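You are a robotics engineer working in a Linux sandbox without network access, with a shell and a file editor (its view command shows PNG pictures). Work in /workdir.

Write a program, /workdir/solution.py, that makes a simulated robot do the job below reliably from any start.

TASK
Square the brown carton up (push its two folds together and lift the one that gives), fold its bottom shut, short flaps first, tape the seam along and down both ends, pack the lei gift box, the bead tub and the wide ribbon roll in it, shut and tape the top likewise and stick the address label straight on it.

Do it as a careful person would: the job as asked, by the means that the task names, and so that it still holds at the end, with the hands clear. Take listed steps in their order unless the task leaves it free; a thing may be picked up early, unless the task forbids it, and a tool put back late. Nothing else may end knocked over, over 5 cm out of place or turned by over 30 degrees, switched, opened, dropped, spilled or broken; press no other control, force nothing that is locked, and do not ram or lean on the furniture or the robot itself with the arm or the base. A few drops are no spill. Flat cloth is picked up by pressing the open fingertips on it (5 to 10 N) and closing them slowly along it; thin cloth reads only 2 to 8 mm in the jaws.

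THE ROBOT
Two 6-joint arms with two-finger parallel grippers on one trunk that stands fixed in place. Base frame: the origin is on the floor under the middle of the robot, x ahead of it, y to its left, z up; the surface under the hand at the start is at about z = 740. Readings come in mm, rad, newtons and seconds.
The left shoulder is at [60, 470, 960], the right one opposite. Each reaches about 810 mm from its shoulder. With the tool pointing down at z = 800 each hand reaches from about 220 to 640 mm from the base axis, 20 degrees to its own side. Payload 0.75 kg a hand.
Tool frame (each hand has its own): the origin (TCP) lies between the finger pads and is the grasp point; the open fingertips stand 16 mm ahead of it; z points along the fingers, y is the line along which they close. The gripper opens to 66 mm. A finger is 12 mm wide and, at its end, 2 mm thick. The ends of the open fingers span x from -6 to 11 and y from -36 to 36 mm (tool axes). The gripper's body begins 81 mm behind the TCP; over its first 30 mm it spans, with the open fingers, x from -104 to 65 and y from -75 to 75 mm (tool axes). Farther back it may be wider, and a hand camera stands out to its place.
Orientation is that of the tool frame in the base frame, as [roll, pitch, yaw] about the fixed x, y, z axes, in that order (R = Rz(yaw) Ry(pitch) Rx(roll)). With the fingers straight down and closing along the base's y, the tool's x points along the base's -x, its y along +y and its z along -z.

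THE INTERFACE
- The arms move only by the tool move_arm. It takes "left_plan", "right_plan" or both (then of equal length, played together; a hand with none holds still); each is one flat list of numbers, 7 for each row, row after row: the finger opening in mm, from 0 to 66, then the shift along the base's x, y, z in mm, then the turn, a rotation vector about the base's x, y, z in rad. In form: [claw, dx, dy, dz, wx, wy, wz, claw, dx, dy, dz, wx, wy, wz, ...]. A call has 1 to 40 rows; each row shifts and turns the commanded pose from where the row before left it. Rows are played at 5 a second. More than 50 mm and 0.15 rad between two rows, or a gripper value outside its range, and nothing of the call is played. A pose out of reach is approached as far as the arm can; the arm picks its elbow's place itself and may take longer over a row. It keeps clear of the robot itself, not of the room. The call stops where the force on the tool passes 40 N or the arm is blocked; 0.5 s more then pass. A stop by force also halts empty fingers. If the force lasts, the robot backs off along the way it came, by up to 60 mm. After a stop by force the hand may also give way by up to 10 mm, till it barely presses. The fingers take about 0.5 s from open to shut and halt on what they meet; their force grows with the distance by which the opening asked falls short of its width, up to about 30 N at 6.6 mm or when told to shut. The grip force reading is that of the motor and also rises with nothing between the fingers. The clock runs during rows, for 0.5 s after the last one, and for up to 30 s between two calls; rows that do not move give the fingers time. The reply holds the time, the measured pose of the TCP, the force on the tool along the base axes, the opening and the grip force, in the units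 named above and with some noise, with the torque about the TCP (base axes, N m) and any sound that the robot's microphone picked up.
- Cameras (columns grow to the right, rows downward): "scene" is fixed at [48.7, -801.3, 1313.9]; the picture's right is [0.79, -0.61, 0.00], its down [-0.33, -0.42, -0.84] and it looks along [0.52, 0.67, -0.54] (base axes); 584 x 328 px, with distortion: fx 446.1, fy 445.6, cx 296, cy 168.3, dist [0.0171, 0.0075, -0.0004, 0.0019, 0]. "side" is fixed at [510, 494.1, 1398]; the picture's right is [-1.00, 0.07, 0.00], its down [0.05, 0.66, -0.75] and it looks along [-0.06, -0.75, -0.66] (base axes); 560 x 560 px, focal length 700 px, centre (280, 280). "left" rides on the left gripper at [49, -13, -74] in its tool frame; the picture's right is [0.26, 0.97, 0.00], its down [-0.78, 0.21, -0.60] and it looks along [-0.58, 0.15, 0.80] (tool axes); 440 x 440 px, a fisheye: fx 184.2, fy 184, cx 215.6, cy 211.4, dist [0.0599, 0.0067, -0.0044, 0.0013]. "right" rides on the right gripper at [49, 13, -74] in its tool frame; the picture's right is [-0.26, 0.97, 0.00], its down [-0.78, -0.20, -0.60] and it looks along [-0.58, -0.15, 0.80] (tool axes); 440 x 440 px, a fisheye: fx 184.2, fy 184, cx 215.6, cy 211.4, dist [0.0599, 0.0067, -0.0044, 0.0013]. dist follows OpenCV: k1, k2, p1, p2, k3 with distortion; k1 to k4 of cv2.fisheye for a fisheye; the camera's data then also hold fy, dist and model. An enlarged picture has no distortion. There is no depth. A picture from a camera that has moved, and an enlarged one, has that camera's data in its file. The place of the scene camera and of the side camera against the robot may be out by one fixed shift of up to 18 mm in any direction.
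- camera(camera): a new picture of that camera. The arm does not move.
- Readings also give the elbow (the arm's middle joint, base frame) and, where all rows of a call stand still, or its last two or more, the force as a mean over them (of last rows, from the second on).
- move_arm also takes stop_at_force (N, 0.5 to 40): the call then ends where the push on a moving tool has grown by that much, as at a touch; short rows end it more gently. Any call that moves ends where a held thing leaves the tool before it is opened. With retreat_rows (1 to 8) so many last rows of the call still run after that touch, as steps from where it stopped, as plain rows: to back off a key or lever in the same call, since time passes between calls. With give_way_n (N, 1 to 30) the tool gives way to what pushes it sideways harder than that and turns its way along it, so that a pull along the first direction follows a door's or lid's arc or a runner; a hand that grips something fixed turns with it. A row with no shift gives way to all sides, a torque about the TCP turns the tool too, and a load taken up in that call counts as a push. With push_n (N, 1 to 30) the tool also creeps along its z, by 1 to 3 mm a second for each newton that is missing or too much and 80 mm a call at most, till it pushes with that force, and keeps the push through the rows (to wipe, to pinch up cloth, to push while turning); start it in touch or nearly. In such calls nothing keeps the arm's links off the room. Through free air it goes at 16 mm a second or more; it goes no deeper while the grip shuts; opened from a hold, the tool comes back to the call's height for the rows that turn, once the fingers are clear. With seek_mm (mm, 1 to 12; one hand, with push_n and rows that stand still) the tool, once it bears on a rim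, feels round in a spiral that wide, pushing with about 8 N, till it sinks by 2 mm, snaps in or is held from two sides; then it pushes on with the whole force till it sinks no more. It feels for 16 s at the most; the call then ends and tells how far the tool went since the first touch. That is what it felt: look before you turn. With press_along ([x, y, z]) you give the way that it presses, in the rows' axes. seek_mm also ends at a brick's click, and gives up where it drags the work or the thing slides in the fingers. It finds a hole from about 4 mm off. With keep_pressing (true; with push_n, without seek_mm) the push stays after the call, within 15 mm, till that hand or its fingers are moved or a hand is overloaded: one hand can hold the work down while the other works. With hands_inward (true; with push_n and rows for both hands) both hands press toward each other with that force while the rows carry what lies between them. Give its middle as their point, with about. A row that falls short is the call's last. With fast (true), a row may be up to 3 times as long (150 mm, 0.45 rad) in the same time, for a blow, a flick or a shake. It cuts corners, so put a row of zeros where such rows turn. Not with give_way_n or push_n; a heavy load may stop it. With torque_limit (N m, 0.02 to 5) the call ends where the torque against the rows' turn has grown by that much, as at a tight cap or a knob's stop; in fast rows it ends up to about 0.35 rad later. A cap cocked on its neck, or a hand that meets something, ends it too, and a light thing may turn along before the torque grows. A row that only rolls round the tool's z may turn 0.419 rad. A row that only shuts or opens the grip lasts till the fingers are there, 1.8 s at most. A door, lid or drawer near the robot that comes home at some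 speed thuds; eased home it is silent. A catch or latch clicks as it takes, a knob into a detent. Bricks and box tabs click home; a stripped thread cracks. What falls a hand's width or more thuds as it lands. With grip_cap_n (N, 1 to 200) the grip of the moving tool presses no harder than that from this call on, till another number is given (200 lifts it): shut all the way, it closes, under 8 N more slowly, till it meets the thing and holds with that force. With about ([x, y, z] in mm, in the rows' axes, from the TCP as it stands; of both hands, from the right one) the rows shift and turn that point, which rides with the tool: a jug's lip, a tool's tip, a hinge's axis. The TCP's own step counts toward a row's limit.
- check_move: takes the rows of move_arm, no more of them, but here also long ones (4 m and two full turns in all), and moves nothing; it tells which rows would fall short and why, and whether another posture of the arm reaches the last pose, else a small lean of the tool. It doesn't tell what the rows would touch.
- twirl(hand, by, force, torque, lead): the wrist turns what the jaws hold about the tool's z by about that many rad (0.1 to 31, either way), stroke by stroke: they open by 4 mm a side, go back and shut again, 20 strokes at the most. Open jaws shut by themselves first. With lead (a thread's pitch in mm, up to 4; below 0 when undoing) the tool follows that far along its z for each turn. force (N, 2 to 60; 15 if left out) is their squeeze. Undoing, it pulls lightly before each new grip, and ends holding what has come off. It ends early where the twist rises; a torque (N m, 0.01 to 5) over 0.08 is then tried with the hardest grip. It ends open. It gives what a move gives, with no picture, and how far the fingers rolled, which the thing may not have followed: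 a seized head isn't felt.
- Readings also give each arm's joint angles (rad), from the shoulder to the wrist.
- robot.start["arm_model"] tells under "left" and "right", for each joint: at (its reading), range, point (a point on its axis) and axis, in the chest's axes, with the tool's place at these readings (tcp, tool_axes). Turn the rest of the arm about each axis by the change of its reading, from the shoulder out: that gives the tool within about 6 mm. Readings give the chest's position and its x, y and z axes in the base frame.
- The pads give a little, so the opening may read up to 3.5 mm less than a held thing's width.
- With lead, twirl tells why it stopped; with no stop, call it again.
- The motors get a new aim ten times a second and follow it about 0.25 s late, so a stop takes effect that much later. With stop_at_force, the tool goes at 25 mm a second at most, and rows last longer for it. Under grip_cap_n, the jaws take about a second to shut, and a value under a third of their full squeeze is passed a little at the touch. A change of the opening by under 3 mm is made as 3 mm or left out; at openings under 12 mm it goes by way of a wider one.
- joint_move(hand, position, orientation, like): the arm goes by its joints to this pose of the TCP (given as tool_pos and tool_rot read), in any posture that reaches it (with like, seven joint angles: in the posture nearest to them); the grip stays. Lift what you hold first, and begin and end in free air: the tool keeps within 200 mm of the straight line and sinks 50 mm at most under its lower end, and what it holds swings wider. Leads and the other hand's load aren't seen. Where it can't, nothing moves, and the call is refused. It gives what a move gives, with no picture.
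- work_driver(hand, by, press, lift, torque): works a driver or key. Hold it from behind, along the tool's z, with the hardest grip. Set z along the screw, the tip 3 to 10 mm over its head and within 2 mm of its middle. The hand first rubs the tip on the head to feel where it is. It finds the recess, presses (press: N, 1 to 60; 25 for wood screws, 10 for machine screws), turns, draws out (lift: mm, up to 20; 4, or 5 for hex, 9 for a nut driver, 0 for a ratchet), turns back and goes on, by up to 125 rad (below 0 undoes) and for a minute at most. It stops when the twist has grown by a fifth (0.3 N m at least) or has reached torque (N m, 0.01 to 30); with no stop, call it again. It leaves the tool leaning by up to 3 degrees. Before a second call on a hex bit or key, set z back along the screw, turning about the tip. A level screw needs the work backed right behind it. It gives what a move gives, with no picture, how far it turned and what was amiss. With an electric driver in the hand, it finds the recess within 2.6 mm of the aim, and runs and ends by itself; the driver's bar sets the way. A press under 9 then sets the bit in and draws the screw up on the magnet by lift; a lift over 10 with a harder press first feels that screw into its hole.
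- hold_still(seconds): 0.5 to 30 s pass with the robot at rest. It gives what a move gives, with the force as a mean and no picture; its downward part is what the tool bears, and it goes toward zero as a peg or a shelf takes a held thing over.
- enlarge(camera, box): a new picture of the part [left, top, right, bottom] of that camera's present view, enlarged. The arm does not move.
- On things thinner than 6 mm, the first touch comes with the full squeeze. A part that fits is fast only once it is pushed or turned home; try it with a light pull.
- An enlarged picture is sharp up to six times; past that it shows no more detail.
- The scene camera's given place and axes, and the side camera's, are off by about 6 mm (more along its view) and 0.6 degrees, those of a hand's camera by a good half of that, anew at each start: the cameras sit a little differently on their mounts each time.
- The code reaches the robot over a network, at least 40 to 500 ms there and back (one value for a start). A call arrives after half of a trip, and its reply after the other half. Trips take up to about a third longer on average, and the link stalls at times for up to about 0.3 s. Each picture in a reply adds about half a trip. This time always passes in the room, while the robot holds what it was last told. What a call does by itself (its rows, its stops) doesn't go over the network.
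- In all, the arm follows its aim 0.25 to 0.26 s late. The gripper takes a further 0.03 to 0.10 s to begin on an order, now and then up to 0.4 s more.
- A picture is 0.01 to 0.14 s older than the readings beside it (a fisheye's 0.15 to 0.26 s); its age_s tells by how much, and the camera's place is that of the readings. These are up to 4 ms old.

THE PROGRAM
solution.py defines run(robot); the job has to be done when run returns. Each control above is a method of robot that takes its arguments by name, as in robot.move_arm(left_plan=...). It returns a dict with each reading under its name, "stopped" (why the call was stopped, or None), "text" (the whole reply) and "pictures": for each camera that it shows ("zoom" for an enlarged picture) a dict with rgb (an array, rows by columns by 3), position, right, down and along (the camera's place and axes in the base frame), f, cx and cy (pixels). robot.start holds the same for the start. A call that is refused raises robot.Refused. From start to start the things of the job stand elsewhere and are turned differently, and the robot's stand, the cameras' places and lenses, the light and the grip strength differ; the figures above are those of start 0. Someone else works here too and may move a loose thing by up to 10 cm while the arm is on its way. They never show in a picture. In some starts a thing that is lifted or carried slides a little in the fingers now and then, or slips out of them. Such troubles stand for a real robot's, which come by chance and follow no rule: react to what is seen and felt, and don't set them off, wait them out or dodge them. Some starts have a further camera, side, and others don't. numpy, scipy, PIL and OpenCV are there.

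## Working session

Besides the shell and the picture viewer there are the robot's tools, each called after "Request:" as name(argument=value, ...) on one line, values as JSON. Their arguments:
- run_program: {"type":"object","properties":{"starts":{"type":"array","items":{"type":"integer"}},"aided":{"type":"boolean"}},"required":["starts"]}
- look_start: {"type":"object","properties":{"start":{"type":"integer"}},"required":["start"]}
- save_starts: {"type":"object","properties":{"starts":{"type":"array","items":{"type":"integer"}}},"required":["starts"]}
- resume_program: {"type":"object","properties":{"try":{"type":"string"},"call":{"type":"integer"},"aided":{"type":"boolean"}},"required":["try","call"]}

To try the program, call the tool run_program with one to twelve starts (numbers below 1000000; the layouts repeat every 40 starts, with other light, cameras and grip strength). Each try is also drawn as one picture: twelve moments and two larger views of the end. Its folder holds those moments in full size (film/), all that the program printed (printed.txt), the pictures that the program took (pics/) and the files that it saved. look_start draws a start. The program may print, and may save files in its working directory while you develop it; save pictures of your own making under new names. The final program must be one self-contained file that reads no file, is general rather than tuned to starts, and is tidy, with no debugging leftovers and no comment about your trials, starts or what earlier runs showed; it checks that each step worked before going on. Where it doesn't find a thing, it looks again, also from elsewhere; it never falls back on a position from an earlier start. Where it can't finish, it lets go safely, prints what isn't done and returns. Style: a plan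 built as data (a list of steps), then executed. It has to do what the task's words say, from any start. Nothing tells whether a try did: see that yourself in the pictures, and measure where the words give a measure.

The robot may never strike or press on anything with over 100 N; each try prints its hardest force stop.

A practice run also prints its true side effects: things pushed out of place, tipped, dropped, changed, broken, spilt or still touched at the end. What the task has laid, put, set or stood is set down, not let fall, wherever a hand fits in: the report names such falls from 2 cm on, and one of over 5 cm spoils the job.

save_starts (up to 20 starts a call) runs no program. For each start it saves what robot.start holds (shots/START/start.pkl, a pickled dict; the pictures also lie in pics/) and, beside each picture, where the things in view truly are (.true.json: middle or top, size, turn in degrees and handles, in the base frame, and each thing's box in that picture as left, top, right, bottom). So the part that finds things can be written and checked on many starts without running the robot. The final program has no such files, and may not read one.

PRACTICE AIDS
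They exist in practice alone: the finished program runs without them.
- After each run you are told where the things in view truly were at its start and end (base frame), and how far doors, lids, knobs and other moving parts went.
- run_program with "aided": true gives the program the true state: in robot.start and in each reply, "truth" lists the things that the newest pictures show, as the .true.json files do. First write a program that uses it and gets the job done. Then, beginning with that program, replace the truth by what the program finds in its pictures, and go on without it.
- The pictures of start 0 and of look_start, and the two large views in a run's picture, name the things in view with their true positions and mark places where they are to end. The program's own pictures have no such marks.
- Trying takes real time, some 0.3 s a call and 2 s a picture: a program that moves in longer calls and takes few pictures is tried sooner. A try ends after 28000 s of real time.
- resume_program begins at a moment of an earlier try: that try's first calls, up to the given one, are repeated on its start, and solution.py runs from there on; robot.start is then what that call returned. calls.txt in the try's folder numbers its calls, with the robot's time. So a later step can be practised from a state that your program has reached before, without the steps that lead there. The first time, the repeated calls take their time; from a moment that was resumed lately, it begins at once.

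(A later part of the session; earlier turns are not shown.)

```bash
cd /workdir; sed -n 1,520p src/f_job.py
```

```text
from e_eyes import *
from functools import partial

# ---------------------------------------------------------------- the job

TIP = vec(2, 0, 16)                       # the middle of the fingers' ends, in the tool frame
NAIL = vec(7, 0, 16)                      # their corner on the camera's side
GRIPPING = 40                             # fingertips that lean farther than this slide on card
GAPING, PIN_MOMENT = 20, 1150             # how far it stays open once prised; what holds it down then (N mm)
KEPT = 0.6                                # a flap keeps this part of the angle that it was bent to
# A short flap's angle as it is creased, with the fingers' opening and their push.
CREASING = (23, 66, 0), (55, 66, 0), (80, 66, 3), (105, 66, 5), (128, 56, 5), (154, 25, 3)
WORK_SPOTS = grid(range(340, 441, 10), range(-320, -139, 10), range(-74, -37, 3))   # x, y, yaw for taping
WORK_SPOT, WORK_LEEWAY = (355, -190, -47), (80, 80, 16)
TURNING_SPOTS = grid(range(340, 501, 20), range(-350, -99, 25), range(-110, -49, 10))
SHORT_FLAP, LONG_FLAP = {"left": 3, "right": 1}, {"left": 2, "right": 0}
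# Where the goods go in the carton: all in its middle, where the short flaps pass them when they are creased.
PACKED = {"gift box": Frame((0, 0, -26), rot_z(90)), "ribbon roll": Frame((0, 31, 9.5), rot_z(90)),
          "bead tub": Frame((0, -29, 12.5), rot_z(90))}


# The roller's strokes: along the carton, up it, the handle's slant, and the push in these two directions.
# It goes round the corners unpressed, since the soft arm would slip off them.
WALL_RUN, TOP_RUN, FREE = END + ROLLER_RADIUS, TOP + ROLLER_RADIUS, (0, 0)
TAPE_START = [
    [(WALL_RUN + 14, TOP - 40, -58, FREE)],
    [(WALL_RUN, TOP - 40, -58, FREE), (WALL_RUN, TOP - 40, -58, (-6, 0))],
    [(WALL_RUN, TOP - 23, -58, (-6, 1))],
    [(WALL_RUN, TOP - 8, -58, (-6, 0))],
    [(WALL_RUN + 2, TOP - 4, -58, FREE), (WALL_RUN + 1, TOP_RUN + 8, -50, (0, 1))],
    [(END - 20, TOP_RUN + 8, -30, (-1, 0))],
    [(END - 20, TOP_RUN, -20, (-1, -8))],
    [(60, TOP_RUN, -5, (-1, -8))],
    [(30, TOP_RUN, 0, (-1, -8))]]
TAPE_TOP = [
    [(-20, TOP_RUN, 5, (-1.5, -8))],
    [(-65, TOP_RUN, 10, (-1.5, -8))],
    [(-END + 10, TOP_RUN, 12, (-1.5, -8))],
    [(-END + 6, TOP_RUN + 6, 20, (-1, 1)), (-WALL_RUN - 8, TOP_RUN + 3, 64, (-2, 1))],
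    [(-WALL_RUN - 8, TOP - 12, 80, (-1, 0))]]
TAPE_END = [
    [(-WALL_RUN, TOP - 12, 80, FREE), (-WALL_RUN, TOP - 12, 80, (6, 0))],
    [(-WALL_RUN, TOP - 48, 78, (6, -3))],
    [(-WALL_RUN - 6, TOP - 48, 76, FREE)]]
TAPE_ON, TAPE_OFF = (WALL_RUN + 25, TOP - 34, -54, FREE), (-WALL_RUN - 75, TOP - 20, 32, FREE)
TRACK = vec(0, 7, 0)   # the gun hangs so far short of where its colour shows it
# Where the left hand may hold meanwhile: its opening, and its places across the carton.
TAPE_RUN = [(66, 0, TAPE_START), (0, (52, 58), TAPE_TOP), (0, (0, 15, 30), TAPE_END)]

# Grips on the gun's handle: along it, the fingers' turn against it, their tilt and their roll.
SLIDING_GRIPS = grid((-20, -50, -80), (-8, 0, 8), (-15, 0, 20, 40), (0, 180))
TAPING_GRIPS = grid(0, range(-16, 17), 0, 180)

LABELLED = Frame((0, 33, TOP))   # where the label goes: lengthwise on the far half of the top
LABEL_FREE = 97                  # how much of it stands out of the fingers


def touching(at, R, way, grip=0):
    """The tool pose whose foremost fingertip edge along a way lies on the surface through a point."""
    reach = np.abs(way @ R) @ vec(5, 2 + grip / 2, 0)
    return placed(TIP, at - np.multiply.outer(reach, way), R)


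def moved(aim, shift, grip=None):
    """The same aim at another place, with no push."""
    return Aim(aim.pose.shifted(shift), aim.grip if grip is None else grip, carton=aim.carton, flip=aim.flip)


def backed(aim, distance):
    return moved(aim, aim.pose.way(0, 0, -distance))


def countering(hold, aim):
    """A hold that takes up its share of the other hand's push."""
    return replace(hold, push=hold.push - aim.push * (0.6, 0.6, 0))


def each(paths, pick):
    return {hand: pick(path) for hand, path in paths.items()}


def corner(carton):
    """A lying carton's near left corner on the table, with x along its near edge and z up."""
    return carton.wall(0) @ Frame((-WALLS[0][0] / 2, -CARD / 2, WALLS[0][1] / 2 + FLAP), rot_x(-90))


def standing(carton, x, y, yaw, turn=0):
    """A carton set down elsewhere, turned about its length."""
    return carton.set_down(Frame((x, y, 0), rot_z(yaw - carton.pose.yaw) @ carton.pose.R @ rot_x(turn)))


def quarter(carton):
    """The carton's next turn: first its near end, the bottom, goes up; once that is shut, it goes back and on down."""
    return 90 if carton.upper == SHUT else -90


def folded(carton, flaps, angle):
    return replace(carton, upper=tuple(angle if i in flaps else old for i, old in enumerate(carton.upper)))


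def wrapping(item, pose, heights=(0,)):
    """Balls that cover one of the goods in a pose, or so high above that."""
    reach = 0 if item.round else item.size[0] / 2 - 17
    centres = np.array([pose(along, 0, height) for along in (-reach, 0, reach) for height in heights])
    return np.concatenate([centres, np.full_like(centres[..., :1], 37)], -1)


def pinching(carton, i, x, tilt, roll, reach=32):
    """The aim that has the open fingers round a flap."""
    return Aim(carton.flap(i) @ placed(TIP, points(x, 0, reach), lean(180, tilt, roll)), 40, carton=carton)


def on_flap(carton, i, stages, grip, place, heading, last_heading, tilt, last_tilt, roll):
    """Aims on a flap's outer face, or with forces below zero on its inner one.

    Each stage gives the flap's angle, the distance from its crease, the force and the gap.
    """
    aims, side = [], np.sign(sum(stage[2] for stage in stages))
    for angle, reach, force, gap in stages:
        flap, part = carton.flap(i, angle), np.clip(abs(angle) / 60 - 0.5, 0, 1)
        R = lean(bearing(side * carton.wall(i).R[:, 1]) + heading + part * (last_heading - heading),
                 tilt + part * (last_tilt - tilt), roll)
        at = flap(0, -side * (CARD / 2 + gap), reach) + carton.pose.way(place, 0, 0)
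        inward = flap.R[:, 1]
        aims.append(Aim(touching(at, R, side * inward, grip), grip, force * inward, folded(carton, [i], angle)))
    return aims


class Job:
    def __init__(self, robot):
        self.arms = Arms(robot)
        self.room = Room(self.arms)
        self.eyes = Eyes(self.arms, self.room)
        self.taken, self.put_back = None, None   # what a hand has picked up, and how to set it down again

    @property
    def carton(self):
        return self.room.carton

    def clearances(self, carton):
        """How far a carton is from the other things, and how far inside the table's edge."""
        edges = np.concatenate([outlines(block)[2] for block in carton.blocks()])
        others = self.room.blocks(without=("table", "carton"))
        return vec(min(block.distance(edges).min() for block in others), self.eyes.on_table(edges).min())

    def keep_free(self, carton, gap=12, overhang=None):
        overhang = overhang or (58 if stands(carton.pose) else 35)
        self.room.allow(min(self.clearances(carton) + (-gap, overhang)), "carton")

    def approach(self, **aims):
        """Bring the hands up to the carton, and make sure that it is still there."""
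        self.room.travel(**aims)
        self.arms.settle(*aims)
        right = self.arms["right"]
        tape = posed(right.pose @ self.gun_in_hand, SHAPES["gun"].bulk[:1]) if right.load else ()
        self.check_carton(self.eyes.snap(*aims), tape)

    def check_carton(self, views, hidden_by=()):
        seen, quality = self.eyes.see_carton(views, self.carton, True, hidden_by)
        ends = [carton.wall(0)((-110, 110), 0, 0) for carton in (seen, self.carton)]
        if quality < 0.6 or length(ends[0] - ends[1]).max() > 22:
            raise Trouble("the carton is not where it was")

    def check_flaps(self, flaps, low, high=120):
        self.eyes.find_carton()
        if not all(low < self.carton.upper[i] < high for i in flaps):
            raise Trouble("a flap has not stayed folded")

    def pinch(self, hand, force=200):
        if not 1.2 < self.arms.squeeze(hand, force) < 9:
            raise Trouble("the flap is not in the fingers")

    def let_go(self, **aims):
        """Ease the hands' pushes and part the fingers, so that they drag nothing along, and draw them back."""
        paths = {}
        for hand, aim in aims.items():
            arm = self.arms[hand]
            eased = Aim(arm.pose.shifted(-5 * unit(arm.aim.push - 0.1 * UP)), arm.aim.grip)
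            paths[hand] = [eased] + [moved(each, 0, max(each.grip, 12)) for each in [eased] * 3 + [aim]]
        self.arms.move(**paths, speed=80)

    def park(self, *hands):
        self.room.travel(**{hand: PARKED[hand] for hand in hands})

    def recover(self):
        """Take the hands off whatever they touch, and set down what they still hold."""
        self.arms.rest(1)
        for hand, arm in reversed(self.arms.arm.items()):
            if arm.has_lost_it():
                self.eyes.poses[self.taken] = Frame((*arm.pose(arm.cargo[:, :3].mean(0))[:2], TABLE_Z))
                self.put_back = None
                arm.empty()
            with suppress(Trouble):
                self.arms.withdraw(hand)
        if self.put_back:
            self.park(*(hand for hand in HANDS if not self.arms[hand].holds))
            self.put_back()

    def survey(self):
        self.eyes.survey()
        self.gun_home = self.gun_place = self.eyes.poses["gun"]

    # ------------------------------------------------------------ things that have slipped from the fingers

    def tip_over(self, name, hand):
        """Grip a fallen thing, and roll it about its length till it tips on by itself."""
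        def path(along, up, tilt, roll):
            grasp = Aim(Frame(part.pose(along, 0, 0) + points(0, 0, up), lean(pose.yaw, tilt, roll)), 66)
            rolled = [Aim(stage @ pose.inverse() @ grasp.pose, 66) for stage in stages]
            return [backed(grasp, 70), grasp, *rolled, backed(rolled[-1], 70)]

        def resting(stage):
            rims = [face for block in posed(stage, shape.bulk or shape.parts) for face in outlines(block)]
            return stage.shifted((TABLE_Z + 3 - np.concatenate(rims)[:, 2].min()) * UP)

        arms, pose, shape = self.arms, self.eyes.poses[name], SHAPES[name]
        last = Frame(pose.p, rot_z(pose.yaw) @ rot_x(-100 if stands(pose) else 35 * np.sign(pose.R[2, 1])))
        stages = [resting(pose.toward(last, done)) for done in np.linspace(0, 1, 5)]
        part, *self.room.things[name] = posed(pose, [*shape.parts, *shape.bulk])
        places = ((34, 20, 0, -20), (0, 4, 8)) if name == "gun" else (0, (8, 12))
        options = grid(*places, range(-30, 46, 15), (0, 180))
        self.park(OTHER[hand])
        cost = abs(options.T - (34, 0, 0, 0)) @ (1, 3, 1, 0) / 100
        over, grasp, *rolled, away = self.room.choose(hand, path, options, cost)
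        self.room.travel(**{hand: over})
        arms.settle(hand)
        arms.move(**{hand: grasp}, speed=25)
        if arms.squeeze(hand, 200 if name == "gun" else 10) < 12:
            raise Trouble(f"the {name} is not in the fingers")
        arms.move(**{hand: [moved(aim, 0, 0) for aim in rolled]}, speed=50, turn=22)
        note("see")
        arms.move(**{hand: rolled[-1:] * 4 + [away]}, speed=50)

    def set_upright(self, name):
        """A thing's pose; it is first found if it was lost, and rolled back if it has fallen over."""
        upright = lambda pose: pose.R[2, 2] > 0.5 or stands(pose) and name != "gun"
        for _ in range(4):
            pose = self.eyes.poses[name]
            if name in self.room.things and upright(pose) or upright(pose := self.eyes.seek(name)):
                return pose
            self.tip_over(name, HANDS[int(name == "gun" or pose.p[1] < 0)])
        raise Trouble(f"the {name} does not stand up")

    # ------------------------------------------------------------ moving the carton over the table

    def stages_to(self, goal):
        """The carton on its way to a goal; it first draws aside where it would brush something."""
        needed = min(self.clearances(self.carton)[0], 5)
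        for aside in ((0, 0, 0), (0, -15, 0), (0, -30, 0), (-30, 0, 0)):
            first = self.carton.pose.shifted(aside)
            stages = [replace(self.carton, pose=first.toward(goal.pose, part)) for part in np.linspace(0, 1, 7)]
            if all(self.clearances(stage)[0] >= needed for stage in stages[1:-1]):
                return [self.carton] * any(aside) + stages[::3]
        raise Trouble("the carton has no room")

    def drag_plan(self, goal):
        def path(along, across, heading, tilt):
            pose = touching(points(along, across, height), lean(heading, tilt), -UP)
            aims = [Aim(corner(carton) @ pose, 50, -9 * UP, carton) if flat
                    else Aim(Frame(carton.pose.p, rot_z(carton.pose.yaw)) @ pose, 30, -7 * UP, carton)
                    for carton in stages]
            return [moved(aims[0], 50 * UP)] + aims + [moved(aims[-1], 50 * UP)]

        stages, flat, both = self.stages_to(goal), goal.angle < 9, abs(goal.pose.yaw - self.carton.pose.yaw) > 0.01
        if flat:
            height, left, right = 8, ((28, 60), (35, 80, 130)), (205 if both else 180, 126)
        else:
            behind = 30 * unit(self.carton.pose.p - goal.pose.p + 1e-6) @ rot_z(goal.pose.yaw)[:, 1]
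            height, left, right = TOP if goal.pose.R[2, 2] > 0.5 else SIDE, ((-85, -65), behind), (80 * both, behind)
        paths, options = {}, grid(*left, range(-15, 76, 15), (0, 12, 24, 36))
        if both:
            paths["left"] = self.room.choose("left", path, options, options.T @ (1, -1, 0, 3) / 300, [], flips=[1])
        options = grid(*right, range(90, 181, 15), (0, 10, 20))
        paths["right"] = self.room.choose("right", path, options, options.T @ (0, 0, -1, 3) / 300,
                                          paths.get("left", []), flips=[1])
        return paths

    def drag(self, goal):
        """Press the flat or shut carton and draw it over the table; it takes both hands to turn it."""
        def drawing(path):
            pull = 0.39 * length(path[1].push) * unit(path[-2].pose.p - path[1].pose.p + 1e-6)
            return [replace(aim, push=aim.push + pull) for aim in path[1:-1]]

        paths = self.drag_plan(goal)
        self.approach(**each(paths, lambda path: path[0]))
        self.arms.move(**each(paths, lambda path: [moved(path[1], 4 * UP), path[1]]), speed=40)
        self.arms.move(**each(paths, drawing), speed=50, turn=15, wait=2)
        self.let_go(**each(paths, lambda path: path[-1]))
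        self.room.carton = goal

    def slide_plan(self, goal):
        def path(reach, *hold):
            first, *_, last = aims = [pinching(carton, i, *hold, reach) for carton in stages]
            return [backed(first, 65)] + aims + [backed(last, 65)]

        stages = self.stages_to(goal)
        if goal.pose.R[2, 2] < 0.5:
            i, options = 1, grid((44, 50, 56), (-40, -20, 0), range(40, 61, 5), (0, 180))
        elif goal.upper[0] > 25:
            i, options = 2, grid((48, 56), (-85, -92), range(-75, -44, 10), (0, 180))
        else:
            i, options = 0, grid(32, 0, range(0, 26, 5), (0, 180))
        return self.room.choose("right", path, options, options[0] / 20, [])

    def slide(self, goal):
        """Pinch a flap of the squared carton and draw it over the table."""
        over, *way, away = self.slide_plan(goal)
        self.park("left")
        self.approach(right=over)
        self.arms.move(right=way[0], speed=70)
        self.pinch("right", 15)
        self.arms.move(right=[moved(aim, 3 * UP, 0) for aim in way], speed=60, turn=25)
        self.arms.settle("right", within=3)
        self.arms.move(right=[moved(way[-1], 0, 0)] + way[-1:] * 3 + [away])
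        self.room.carton = goal

    def bring(self, spots, then, best=None, leeway=(300, 300, 80)):
        """Draw the carton to a spot where then(carton) finds room: near the best one, or else near where it is."""
        def plan(x, y, yaw, moving):
            carton = standing(self.carton, x, y, yaw)
            if moving:
                self.keep_free(carton, *(0, 90) if flat else ())
            self.room.least = self.room.safe if moving else Room.BARE
            then(carton)
            self.room.least = Room.BARE
            if moving:
                (self.drag_plan if pressing else self.slide_plan)(carton)

        flat = self.carton.angle < 9
        pressing = flat or self.carton.upper == SHUT
        for attempt in range(5):
            here = vec(*self.carton.pose.p[:2], self.carton.pose.yaw)
            choices = np.c_[[*here, 0], np.r_[spots, np.ones_like(spots[:1])]]
            cost = choices[3] * (length((choices[:3].T - (best or here)) / leeway) + (0.6 if flat else 2) + attempt)
            *spot, moving = self.room.best_spot(plan, choices, cost, 150 if flat else 45)
            if not moving:
                return
            (self.drag if pressing else self.slide)(standing(self.carton, *spot))
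            self.eyes.find_carton()
        raise Trouble("the carton does not slide")

    def ready(self, *plans):
        """Look at the standing carton, see to it that it is where some plans work, and give the first of them."""
        self.eyes.find_carton()
        self.bring(WORK_SPOTS, lambda carton: [plan(carton) for plan in plans[::-1]], WORK_SPOT, WORK_LEEWAY)
        return plans[0](self.carton)

    # ------------------------------------------------------------ squaring the carton

    def pin_plan(self, carton):
        """How the left hand pins the lowest flap, which stands out a little from the one on it,
        and how the right holds the flat carton till then."""
        def pin(along, slant, across, up, forward=0, down=0):
            pose = placed(NAIL, points(along, across, up), aimed(points(slant, 0.48, -1), (0, 1, 0)))
            return Aim(frame @ pose, 0, frame.way(0, forward, -down), carton)

        def on_top(heading, tilt):
            return [Aim(frame @ touching(vec(200, 160, 11), lean(heading, tilt), -UP), 60, -10 * UP, carton)]

        room, frame, options = self.room, corner(carton), grid((95, 80, 65), (0.25, 0.4, 0.55, 0.68))
        room.allow(self.eyes.on_table(frame(80, -13, 0)) - 14, "left hand")
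        left = room.choose("left", lambda *o: [pin(*o, 5, 4), pin(*o, -13, 4)], options, options[1] - options[0] / 50,
                           [], flips=[1])
        along, slant = room.chosen
        hold, = room.choose("right", on_top, grid((150, 180), (0, 15)), 0, left, flips=[1])
        return partial(pin, along, slant), PIN_MOMENT / along, hold

    def inside_plan(self, carton):
        """How the left hand reaches into the carton, once it gapes, to hold its lower wall down."""
        def path(along, *way):
            aims = [Aim(corner(carton) @ touching(points(along, across, up), lean(*way), -UP), 0, carton=carton)
                    for across, up in ((-28, 200), (-26, 90), (-18, height + 3), (12, height), (12, 3), (15, 3))]
            return aims + [replace(aims[4], carton=carton.opened(angle)) for angle in range(30, 131, 20)]

        height = 11 + 3 * min(self.room.failures, 2)
        options = grid((110, 95, 80, 65), range(50, 91, 10), (44, 48, 52), range(-30, 51, 10))
        *way_in, on = self.room.choose("left", path, options, abs(options[3]) / 60 - options[0] / 30, [], flips=[1])[:5]
        return way_in + [replace(on, push=-PIN_MOMENT / self.room.chosen[0] * UP)]

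    def lift_plan(self, carton):
        """How the right hand's lower finger gets under the wall that rises."""
        def lift(heading, tilt, roll, angle, reach, up=0, push=(-2, 0, 0)):
            at = vec(217, 22, 4 + up) + rot_y(-angle) @ (reach, 0, -3)
            lower_tip = points(0, -np.sign(roll) * 25, TIP[2])
            return Aim(frame @ placed(lower_tip, at, lean(heading, tilt, roll)), 50, frame.way(push))

        frame, options = corner(carton), grid(range(160, 221, 10), (53, 56), (90, -90))
        stages = (0, 180), (45, 140), (90, 133), (130, 133)
        self.room.choose("right", lambda *option: [lift(*option, *stage) for stage in stages],
                         options, abs(options.T - (180, 56, 90)) @ (0.015, 0.1, 0.002), [], ("carton",), [1])
        return partial(lift, *self.room.chosen)

    def squaring_plan(self, carton):
        self.keep_free(carton.opened(130), 0, 99)
        inside = self.eyes.on_table(corner(carton)((356, 389), 22, 0))
        self.room.allow(max(inside.min(), -inside.max()) - 12, "right hand")
        for plan in (self.pin_plan, self.lift_plan):
            plan(carton)
        self.inside_plan(carton.opened(GAPING))

    def prise(self):
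        """Pin the carton's lower layer, and lift its right fold till the creases give."""
        arms, carton = self.arms, self.carton
        (pin, force, hold), lift = self.pin_plan(carton), self.lift_plan(carton)
        nail = lambda: corner(carton).inverse()(arms["left"].pose(NAIL))
        self.approach(left=pin(-13, 55), right=moved(hold, 55 * UP))
        arms.move(left=pin(-13, 12), right=moved(hold, 9 * UP), speed=80)
        arms.move(left=pin(-13, 0, down=3), right=hold, speed=20)
        table, rise = nail()[2], 5
        level = arms["right"].pose.p[2] - hold.pose.p[2] - 2
        for _ in range(5):
            arms.move(left=pin(-13, table + rise), speed=20)
            arms.settle("left", within=1)
            arms.move(left=pin(5, table + rise, 1.5), speed=15)
            arms.move(left=pin(nail()[1], table, 1.5, 4), speed=15)
            _, across, up = nail()
            note("pin", table, level, rise, across, up - table)
            if 1.2 < up - table < 5 and across < 9:
                break
            rise += 2 if up - table <= 1.2 else -2
            arms.move(left=pin(across - 5, up + 4), speed=20)
        else:
            raise Trouble("the fingertips find no hold on the carton's lower layer")
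        arms.move(left=Aim(push=corner(carton).way(0, 1, -force)), right=moved(hold, 60 * UP))
        level -= 4 * (self.eyes.on_table(corner(carton)(356, 22, 0)) < 0)
        self.room.travel(right=lift(0, 172, 50, 0 * UP))
        arms.move(right=lift(0, 172, level + 9, 0 * UP), speed=60)
        arms.move(right=[lift(0, 170, level, (-1.5, 0, -1.5)), lift(0, 142, level, (-1.5, 0, -0.5))], speed=15)
        arms.move(right=[lift(angle, 138, level) for angle in range(5, 66, 5)], speed=30, wait=30)
        note("see")
        arms.move(right=[lift(angle, 140, level, 0 * UP) for angle in range(60, 9, -10)], speed=60)
        self.let_go(left=pin(-30, 50), right=lift(10, 185, 25, 0 * UP))
        self.room.carton = carton.opened(GAPING)

    def overbend(self):
        """Hold the lower wall down from inside, and push the folds so far past square that they spring back to it."""
        arms, carton = self.arms, self.carton
        left, lift, first = self.inside_plan(carton), self.lift_plan(carton), max(carton.angle - 9, 2)
        self.approach(left=left[1], right=lift(first, 185, 15, 0 * UP))
        arms.move(left=left[2:4], right=lift(first, 175, 0, 0 * UP), speed=50)
        arms.move(left=left[-1], speed=20)
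        note("inside", corner(carton).inverse()(arms["left"].pose(TIP)))
        if corner(carton).inverse()(arms["left"].pose(TIP))[1] < 6:
            raise Trouble("the fingertips have not got into the carton")
        arms.move(right=[lift(angle, 133) for angle in np.linspace(first, 130, 16)], speed=55)
        note("see")
        arms.rest(12)
        arms.move(right=[lift(angle, 133, 0, 0 * UP) for angle in range(120, 49, -10)] + [lift(50, 185, 0, 0 * UP)],
                  speed=70)
        self.let_go(left=left[2])
        arms.move(left=[moved(aim, 0, 25) for aim in left[1::-1]], speed=100)
        note("see")
        self.room.carton = carton.opened(85)

    def square(self):
        self.eyes.find_carton()
        if self.carton.angle < 9:
            places = range(380, 521, 5), range(-360, -119, 10)
            self.bring(grid(*places, self.carton.pose.yaw), lambda carton: self.room.allow(
                710 - length(corner(carton)(28, 35, 0) - SHOULDER["left"]), "left arm"))
            self.bring(grid(*places, range(-118, -81, 4)), self.squaring_plan)
            self.prise()
            self.eyes.find_carton()
        if 9 <= self.carton.angle < 70:
            self.overbend()
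            self.eyes.find_carton()
        if self.carton.angle < 70:
            raise Trouble("the carton has not opened")

    # ------------------------------------------------------------ turning the carton

    def carry_plan(self, start, x, y, yaw, rough=False):
        grip, goal, stages = 56, vec(x, y, start.pose.yaw + wrap(yaw - start.pose.yaw), quarter(start)), [start]
        for stage in np.linspace((*start.pose.p[:2], start.pose.yaw, 0), goal, 3 if rough else 9):
            carton = standing(replace(start, angle=90), *stage)
            stages.append(replace(carton, pose=carton.pose.shifted(22 * UP)))
        stages.append(carton)
        for carton in stages[:1:-1]:
            self.keep_free(carton, *() if carton is stages[-1] else (5, 99))

        def path(hand, across, along, roll, tip):
            def on(carton, off=0, force=0):
                inward = carton.pose.way(1 if hand == "left" else -1, 0, 0)
                at = carton.wall(SHORT_FLAP[hand])(0, -CARD / 2, 0) + carton.pose.way(0, across, along) - off * inward
                R = aimed(inward, carton.pose.R[:, 2]) @ rot_z(roll) @ rot_y(tip)
                return Aim(touching(at, R, inward), grip, force * inward, carton)
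            return [on(start, 28)] + [on(carton, 0, 9) for carton in stages] + [on(stages[-1], 28)]

        options = grid((-40, -20, 0, 20, 40), range(-20, 21, 10), range(0, 360, 30), (-9, 0, 9))
        across, along, roll, tip = options
        spread = np.abs([np.sin(np.radians(roll)), np.cos(np.radians(roll))]) * grip / 2
        fits = (abs(across) + spread[0] < 64) & (abs(along) + spread[1] <= 29)
        if abs(start.angle - 90) > 9:
            fits &= spread[0] < 1
        paths, cost = {}, abs(across) / 400 + abs(along) / 100 + abs(tip) / 120
        for hand in HANDS:
            paths[hand] = self.room.choose(hand, partial(path, hand), options[:, fits], cost[fits], [])
            fits &= (across == self.room.chosen[0]) & (along == self.room.chosen[1])
        return paths

    def carry(self, spots, cost, then):
        """Clamp the carton's ends, give it a quarter turn, and set it down where then(carton) finds room."""
        def plan(*spot):
            then(standing(replace(self.carton, angle=90), *spot, quarter(self.carton)))
            self.room.least = Room.BARE
            self.carry_plan(self.carton, *spot, rough=True)

        paths = self.carry_plan(self.carton, *self.room.best_spot(plan, spots, cost))
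        self.approach(**each(paths, lambda path: path[0]))
        self.arms.move(**each(paths, lambda path: [moved(path[1], 0), path[1]]), speed=30, wait=1)
        carton = paths["left"][-1].carton
        self.eyes.maybe = turned, = [carton.renamed() if carton.pose.R[2, 2] < -0.5 else carton]
        self.arms.move(**each(paths, lambda path: path[2:-2]), speed=80, turn=30)
        note("see")
        self.arms.move(**each(paths, lambda path: [path[-2], moved(path[-2], 0), path[-1]]), speed=35)
        self.room.carton, self.eyes.maybe = turned, ()

    def turning_plan(self, carton):
        self.carry_plan(carton, *carton.pose.p[:2], carton.pose.yaw, rough=True)
```

```bash
cd /workdir; cat src/c_room.py
```

```text
from b_arm import *
from contextlib import contextmanager, suppress
from functools import cache
from scipy.spatial.distance import cdist

# ---------------------------------------------------------------- keeping clear

# The hand as balls (x, y, z, radius) in the tool frame; a finger's y counts from its tip's inner face.
FINGER_BALLS = np.array([(x, y, z, r) for xs, y, z, r in [
    ((-1.5, 5.5), 1.2, 14.5, 1.5), ((-3, 6), 2.7, 8, 2.3), ((-5, 6), 4.5, 0, 3), ((-7, 6), 7.3, -10, 5),
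    ((-8, 6), 10, -20, 7), ((-12, 12), 13, -35, 8.5), ((-17, 17), 16, -50, 10), ((-17, 17), 17, -68, 10)]
    for x in xs])
BODY_BALLS = np.array(
    [(x, y, -90, 12) for x in (-9, 9) for y in (-66, -46, 46, 66)]
    + [(x, y, -90, 12) for x in (-17, 17) for y in (-24, 0, 24)]
    + [(x, y, -117, 18) for x in (-28, -6) for y in (-12, 12)]
    + [(x, y, z, 13) for x in (-107, -76) for y in (-13, 13) for z in (-103, -126)]
    + [(50, 0, -85, 22), (-52, 0, -135, 15), (0, 0, -150, 30), (0, 0, -175, 30), (0, 0, -200, 32)], float)
LINK_BALLS = 11   # the rest of the arm


def arm_balls(hand, q, width, cargo=np.zeros((0, 4)), grown=True):
    """The whole arm as balls, each grown by the room that it is to keep: none at the fingertips."""
    tool, (shoulder, _, elbow, wrist, _, _), _ = chain(hand, q)
    fingers = FINGER_BALLS + (0, width / 2, 0, 0)
    balls = np.vstack([fingers, fingers * (1, -1, 1, 1), BODY_BALLS])
    balls[:, 3] += grown * np.minimum(0.11 * (16 - balls[:, 2]) - 4, 12)
    balls = np.vstack([balls, cargo])
    links = np.concatenate([np.linspace(wrist, elbow, 9)[1:], np.linspace(elbow, shoulder, 8)[1:4]])
    centres = np.concatenate([tool.p[..., None, :] + balls[:, :3] @ np.swapaxes(tool.R, -1, -2),
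                              np.moveaxis(links, 0, -2)], -2)
    radii = np.r_[balls[:, 3], np.full(LINK_BALLS, 46)]
    return np.concatenate([centres, np.broadcast_to(radii[:, None], centres[..., :1].shape)], -1)


@dataclass
class Block:
    """A box or an upright drum: the pose of its middle, and its size."""
    pose: Frame
    size: tuple
    round: bool = False

    def corners(self):
        return self.pose(grid((-1, 1), (-1, 1), (-1, 1)).T * self.size / 2)

    def distance(self, at):
        own = (at - self.pose.p) @ self.pose.R
        x, y, z = np.moveaxis(np.abs(own) - np.asarray(self.size) / 2, -1, 0)
        if self.round:
            x, y = length(own[..., :2]) - self.size[0] / 2, -np.inf
        outside = np.sqrt(np.maximum(x, 0) ** 2 + np.maximum(y, 0) ** 2 + np.maximum(z, 0) ** 2)
        return outside + np.minimum(np.maximum(np.maximum(x, y), z), 0)


def distances(balls, blocks, others=None):
    """How far each ball is from the nearest block or other ball."""
    flat = balls.reshape(-1, 4)
    nearest = np.min([block.distance(flat[:, :3]) for block in blocks], 0, initial=np.inf)
    if others is not None:
        nearest = np.minimum(nearest, (cdist(flat[:, :3], others[:, :3]) - others[:, 3]).min(1) + 6)
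    return (nearest - flat[:, 3]).reshape(balls.shape[:-1])


TABLE_Z = 740.0
PLATFORM = [Block(Frame((0, 0, 735)), (360, 1400, 200))] + [
    Block(Frame((60, y, 880)), (200, 180, 170)) for y in (470, -470)]

# ---------------------------------------------------------------- the carton

CARD, FLAP, SHUT = 3.2, 76.0, (90,) * 4
END, SIDE, TOP = 113.2, 78.2, 52.5            # the shut carton's outer faces, from its middle
WALLS = [(220.0, 101.0), (150.0, 94.0)] * 2   # length and height, in turn round the carton


@dataclass
class Carton:
    """The carton about its middle: x along the long walls, z along the folds between the walls."""
    pose: Frame
    angle: float = 90.0              # between the first wall and the second
    upper: tuple = (0, 0, 0, 0)      # how far each flap at the +z end is folded in
    lower: tuple = (0, 0, 0, 0)

    def wall(self, i):
        """The middle of a wall, with x along it and y into the carton."""
        turn = rot_z(180 * (i // 2) + self.angle * (i % 2))
        across = rot_z(180 * ((i + 1) // 2) + self.angle * ((i + 1) % 2))[:, 0] * WALLS[i - 1][0] / 2
        return self.pose @ Frame(-across - turn[:, 1] * CARD / 2, turn)

    def flap(self, i, angle=None, end=1):
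        """The middle of a flap's crease, with z toward its free edge and y out of its inner face."""
        if angle is None:
            angle = (self.upper if end > 0 else self.lower)[i]
        return self.wall(i) @ Frame((0, 0, end * WALLS[i][1] / 2), rot_y(90 - 90 * end) @ rot_x(-angle))

    def blocks(self):
        blocks = [Block(self.wall(i), (length, CARD, height)) for i, (length, height) in enumerate(WALLS)]
        for end in (1, -1):
            blocks += [Block(self.flap(i, end=end) @ Frame((0, 0, FLAP / 2)), (length - 6, CARD, FLAP))
                       for i, (length, _) in enumerate(WALLS)]
        return blocks

    def opened(self, angle):
        """The same carton opened to another angle, with its first wall where it is."""
        other = replace(self, angle=angle)
        return replace(other, pose=other.pose.shifted(self.wall(0).p - other.wall(0).p))

    def set_down(self, pose, height=0):
        """The same carton in another pose, raised or sunk till it stands so high above the table."""
        lowest = min(block.corners()[:, 2].min() for block in replace(self, pose=pose).blocks())
        return replace(self, pose=pose.shifted((TABLE_Z + height - lowest) * UP))

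    def renamed(self):
        """The same carton, with its axes turned so that its ends change names."""
        swap = lambda flaps: tuple(flaps[i] for i in (2, 1, 0, 3))
        return Carton(self.pose @ Frame(R=rot_x(180)), 180 - self.angle, swap(self.lower), swap(self.upper))


# ---------------------------------------------------------------- the tape gun
# Its axes, as it lies: x from the handle to the nose, y the way that the tape trails, z up.

GUN_GRIP, GUN_ROLL, ROLLER = vec(-43, -17, -4), vec(35.5, 8.5, -1), vec(141.5, -50.5, -1)
ROLLER_RADIUS, GUN_WEIGHT, HANDLE_WIDTH = 12.0, 3.0, 21.8
PADS = vec(8, 0, 2)   # the point in the tool frame that it swivels about
GUN_HELD = placed(GUN_GRIP, PADS, rot_y(-49) @ np.diag([1, -1, -1]))   # about how it hangs from there
GUN_BALLS = np.array([(x, -17, 0, 22) for x in (-140, -115, -90, -65)]
                     + [(*(GUN_ROLL + rot_z(a)[:, 0] * 28), 34) for a in range(0, 360, 60)]
                     + [(x, y, -26, 12) for x in (-30, 0, 30, 60) for y in (-20, 15)]
                     + [(x, y - x / 2, -26, 12) for x in (80, 100, 120) for y in (14, 32)]
                     + [(*(ROLLER + (0, 0, z)), 5) for z in (-26, 22)])


# ---------------------------------------------------------------- choosing postures and ways

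PARKED = {"left": Aim(Frame((370, 330, 1000), lean(-20, 0)), 66),
          "right": Aim(Frame((370, -470, 1000), lean(20, 0)), 66)}


class Room:
    """What stands round the arms, and the choice of postures and ways that keep clear of it."""

    ENOUGH = vec(25, 12, 12, 12)   # spare reach (mm), wrist bend and joint travel (degrees), room (mm)
    SAFE, BARE = vec(-3, -5, -3, -5), vec(-7, -7, -6.5, -8)   # the least of these to plan on, and to make do with
    least, safe = BARE, SAFE
    strain, limit = 0, np.inf      # how awkward a plan is so far, and from where on it is given up
    failures = 0                   # how often the present step has failed; other postures are then tried

    def __init__(self, arms):
        self.arms = arms
        self.things = {"robot": PLATFORM, "table": [Block(Frame((600, 0, TABLE_Z - 20)), (800, 2000, 40))]}
        self.carton = None

    def blocks(self, carton=None, without=()):
        carton = carton or self.carton
        things = dict(self.things, carton=carton.blocks() if carton else [])
        return [block for name, blocks in things.items() if name not in without for block in blocks]

    def balls(self, hand, aim=None):
        arm = self.arms[hand]
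        aim = aim or arm.aim
        return arm_balls(hand, posture(hand, aim.pose, aim.flip)[0], max(aim.grip, arm.holds), arm.cargo)

    def strains(self, margins):
        return (np.maximum(1 - margins / self.ENOUGH, 0) ** 2).sum(-1) + 99 * (margins < self.least).any(-1)

    def allow(self, room, what):
        self.bear(self.strains(vec(99, 99, 99, room)), what)

    def bear(self, strain, what):
        self.strain += strain
        if strain >= 99 or self.strain >= self.limit:
            raise Trouble(f"the {what} has no room")

    @contextmanager
    def trying(self):
        """Try a part of a plan that has alternatives."""
        before = self.strain
        try:
            yield
        except Trouble:
            self.strain = before

    def easiest(self, plan, options, what):
        """What plan(option) gives for the option with which it is the least awkward."""
        before, limit, found = self.strain, self.limit, []
        for option in options:
            self.strain = before
            with suppress(Trouble):
                found = [plan(option), self.strain]
                self.limit = self.strain - 0.05
        self.strain, self.limit = before, limit
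        self.bear(found[1] - before if found else 99, what)
        return found[0]

    def choose(self, hand, path, options, cost=0, beside=None, without=(), flips=(1, -1), tips=-9):
        """Of the lists of aims path(*option), one for each column of options, the easiest to follow.

        With beside, the other hand follows those aims meanwhile; if it is empty, that hand is left out.
        The fingertips may touch things, unless tips gives the room for them to keep.
        """
        arm, other = self.arms[hand], OTHER[hand]
        flip = np.repeat(flips, options.shape[1])
        whim = 0.1 * max(self.failures - 1, 0) * np.random.default_rng(self.failures).random(options.shape[1])
        cost = np.tile(cost + whim - np.min(cost + whim), len(flips)) + 0.03 * (flip != arm.aim.flip)
        options, count = np.tile(options, len(flips)), len(flip)
        aims = path(*options)
        beside = [self.arms[other].aim] if beside is None else beside
        solved = [posture(hand, aim.pose.shifted(np.zeros((count, 3))), flip) for aim in aims]
        q, reach = np.array([q for q, _ in solved]), np.min([spare for _, spare in solved], 0) - 8
        low, high = JOINT_RANGE.T + arm.offset
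        travel = np.degrees(np.minimum(q - low, high - q).min((0, 2))) - 7
        travel -= 99 * (np.abs(np.diff(q, axis=0)).max((0, 2), initial=0) > 2)
        margins = np.column_stack([reach, np.degrees(abs(q[..., 4]).min(0)) - 17, travel, np.full(count, 99)])

        @cache
        def around(i):
            """What is in the way of an aim, and the other arm as commanded, which the robot itself keeps clear of."""
            blocks = self.blocks(aims[i].carton, without)
            if not beside:
                return blocks, None, None
            aim = beside[min(i, len(beside) - 1)]
            commanded = self.arms[other].pushing(posture(other, aim.pose, aim.flip)[0], aim.push)
            return blocks, self.balls(other, aim), arm_balls(other, commanded, aim.grip)

        unseen, strains = np.ones(count, bool), lambda: self.strains(margins) + cost
        spare = min(99, self.limit - self.strain)
        while unseen[best := strains().argmin()] and strains()[best] < (worst := strains()[~unseen].min(initial=spare)):
            some = np.flatnonzero(unseen)[np.argsort(strains()[unseen], kind="stable")[:64]]
            unseen[some] = False
            for i in np.arange(-1, len(aims) - 1) % len(aims):
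                some = some[strains()[some] < worst]
                if len(some):
                    balls = arm_balls(hand, q[i, some], max(aims[i].grip, arm.holds), arm.cargo)
                    balls[..., 3] = np.maximum(balls[..., 3], tips)
                    room = distances(balls, *around(i)[:2])
                    room = np.where((balls[..., 3] < 6) & (room > 0), 99, room).min(1)
                    balls = arm_balls(hand, arm.believed(q[i, some], aims[i].push), aims[i].grip, grown=False)
                    room = np.minimum(room, distances(balls[:, :-LINK_BALLS], PLATFORM[:1]).min(1) - 8)
                    if beside and np.any(aims[i].push):
                        balls = arm_balls(hand, arm.pushing(q[i, some], aims[i].push), aims[i].grip)
                        room = np.minimum(room, distances(balls, [], around(i)[2]).min(1) - 6)
                    margins[some, 3] = np.minimum(margins[some, 3], room)
        self.margins = margins[best]   # note(
        self.chosen = options[:, best]
        self.bear(strains()[best], f"{hand} arm")
        return [replace(aim, flip=flip[best]) for aim in path(*self.chosen)]

    def best_spot(self, plan, spots, cost, patience=45):
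        """Of the columns of spots, one where plan(*spot) is easy for its cost: sought at random, and round the best."""
        scaled = spots.T / (np.ptp(spots, axis=1) + 1)
        order = np.argsort(cost.argsort().argsort() * np.random.default_rng(0).random(len(cost)) ** 2)
        for self.safe in (self.SAFE, self.BARE):
            untried, best, idle = list(order), None, 0
            while untried and (best is None or idle < patience):
                i = untried.pop(0 if best is None or idle % 3 else length(scaled[untried] - scaled[best]).argmin())
                self.strain, self.least, idle = 0, self.safe, idle + (cost[i] < self.limit)
                with suppress(Trouble):
                    self.bear(cost[i], "carton")
                    plan(*spots[:, i])
                    best, idle, self.limit = i, 0, self.strain - 0.02
            self.limit, self.least = np.inf, self.BARE
            if best is not None:
                return spots[:, best]
        raise Trouble("there is no free place on the table")

    def way(self, hand, aim, others):
        """Postures that lead to an aim through free air: straight, or else up, round and down again."""
        arm, blocks, random = self.arms[hand], self.blocks(), np.random.default_rng(0)
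        start, end = arm.q, posture(hand, aim.pose, aim.flip)[0]

        def room(q, wide=0):
            balls = arm_balls(hand, q, max(aim.grip, arm.holds), arm.cargo)
            balls[..., 3] = np.maximum(balls[..., 3], 10) + wide * (abs(q[..., 4:5]) < 0.25)
            return balls[..., :3], distances(balls, blocks, others)

        def clear(q, slope):
            """Parts that begin or end close to something have to draw away from it steadily."""
            places, left = room(q, 200 * slope)
            needed = [there - 2 + slope * length(places - place) for place, there in ends]
            return np.all(left >= np.minimum(10 if slope else 0, np.minimum(*needed)))

        def detour(spread):
            slants = random.normal(0, random.choice((0.25, 2 * spread)), (2, 3))
            rises = random.uniform(-50, 220, (2, 1)).clip(0, 700 * spread) * unit(UP + slants)
            up, down = (posture(hand, at.pose.shifted(rise), at.flip)[0] for at, rise in zip((arm.aim, aim), rises))
            between = up + random.random() * (down - up) + spread * random.normal((0, -0.7, 0, 0, 0, 0))
            low = np.min([np.maximum(JOINT_RANGE[:, 0] + 0.15, (-2, -2, 0.5, -3, -3, -3)), start, end], 0)
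            high = np.max([JOINT_RANGE[:, 1] - 0.15, start, end], 0)
            corners = np.clip([start, up, between, down, end], low, high)
            return corners, np.r_[0, np.cumsum(np.abs(np.diff(corners, axis=0) * (2, 2, 2, 1, 1, 1)).max(1) + 1e-6)]

        ends = room(start), room(end)
        for slope, spread in grid((0.15, 0.03, 0), (0, 0.1, 0.2, 0.2, 0.3, 0.3, 0.4, 0.4, 0.6, 0.6, 0.9)).T:
            for corners, along in sorted((detour(spread) for _ in range(40 if spread else 1)), key=lambda d: d[1][-1]):
                at = lambda parts: np.column_stack([np.interp(parts * along[-1], along, c) for c in corners.T])
                if all(clear(at(np.linspace(0, 1, n)[1:-1]), slope) for n in (10, int(along[-1] / 0.035) + 3)):
                    steps = np.r_[0.3, 0.7, np.ones(int(along[-1] / 0.11)), 0.7, 0.3]
                    return at(np.cumsum(steps) / steps.sum())
        raise Trouble(f"the {hand} arm finds no free way")

    def travel(self, **aims):
        """Bring the hands to their aims, together where their ways lie apart."""
        ways, sweeps = {}, {}
        free = lambda hand: distances(self.balls(hand, aims[hand]), [], self.balls(OTHER[hand])).min()
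        order = sorted(aims, key=free, reverse=True)
        if len(order) == 2 and free(order[0]) < 15:
            self.travel(**{order[1]: PARKED[order[1]]})
        for hand in order:
            arm, other = self.arms[hand], OTHER[hand]
            arm.trim = np.zeros(6)
            qs = self.way(hand, aims[hand], self.balls(other, aims[other] if other in ways else None))
            ways[hand] = [Aim(chain(hand, q)[0], aims[hand].grip, q=q) for q in qs]
            sweeps[hand] = arm_balls(hand, np.vstack([arm.q, qs[::-2]]), 66, arm.cargo).reshape(-1, 4)
        straight = {hand: [i for i, aim in enumerate(way) if abs(aim.q[4]) < 0.22] for hand, way in ways.items()}
        apart = len(ways) < 2 or distances(sweeps["left"], [], sweeps["right"]).min() > 5
        if ways and apart and not any(straight.values()):
            self.arms.move(**ways, speed=240, turn=42)
            ways = {}
        for hand, way in ways.items():
            done = 0
            for i in straight[hand] + [len(way)]:
                if i > done and i - 1 not in straight[hand]:
                    self.arms.move(**{hand: way[done:i]}, speed=240, turn=42)
                    done = i
                if i < len(way) and (i + 1 not in straight[hand] or i % 6 == 0):
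                    self.arms.swing(hand, way[min(done, i):i + 2])
                    done = i + 2
        for hand in aims:
            self.arms.check_place(hand)
```

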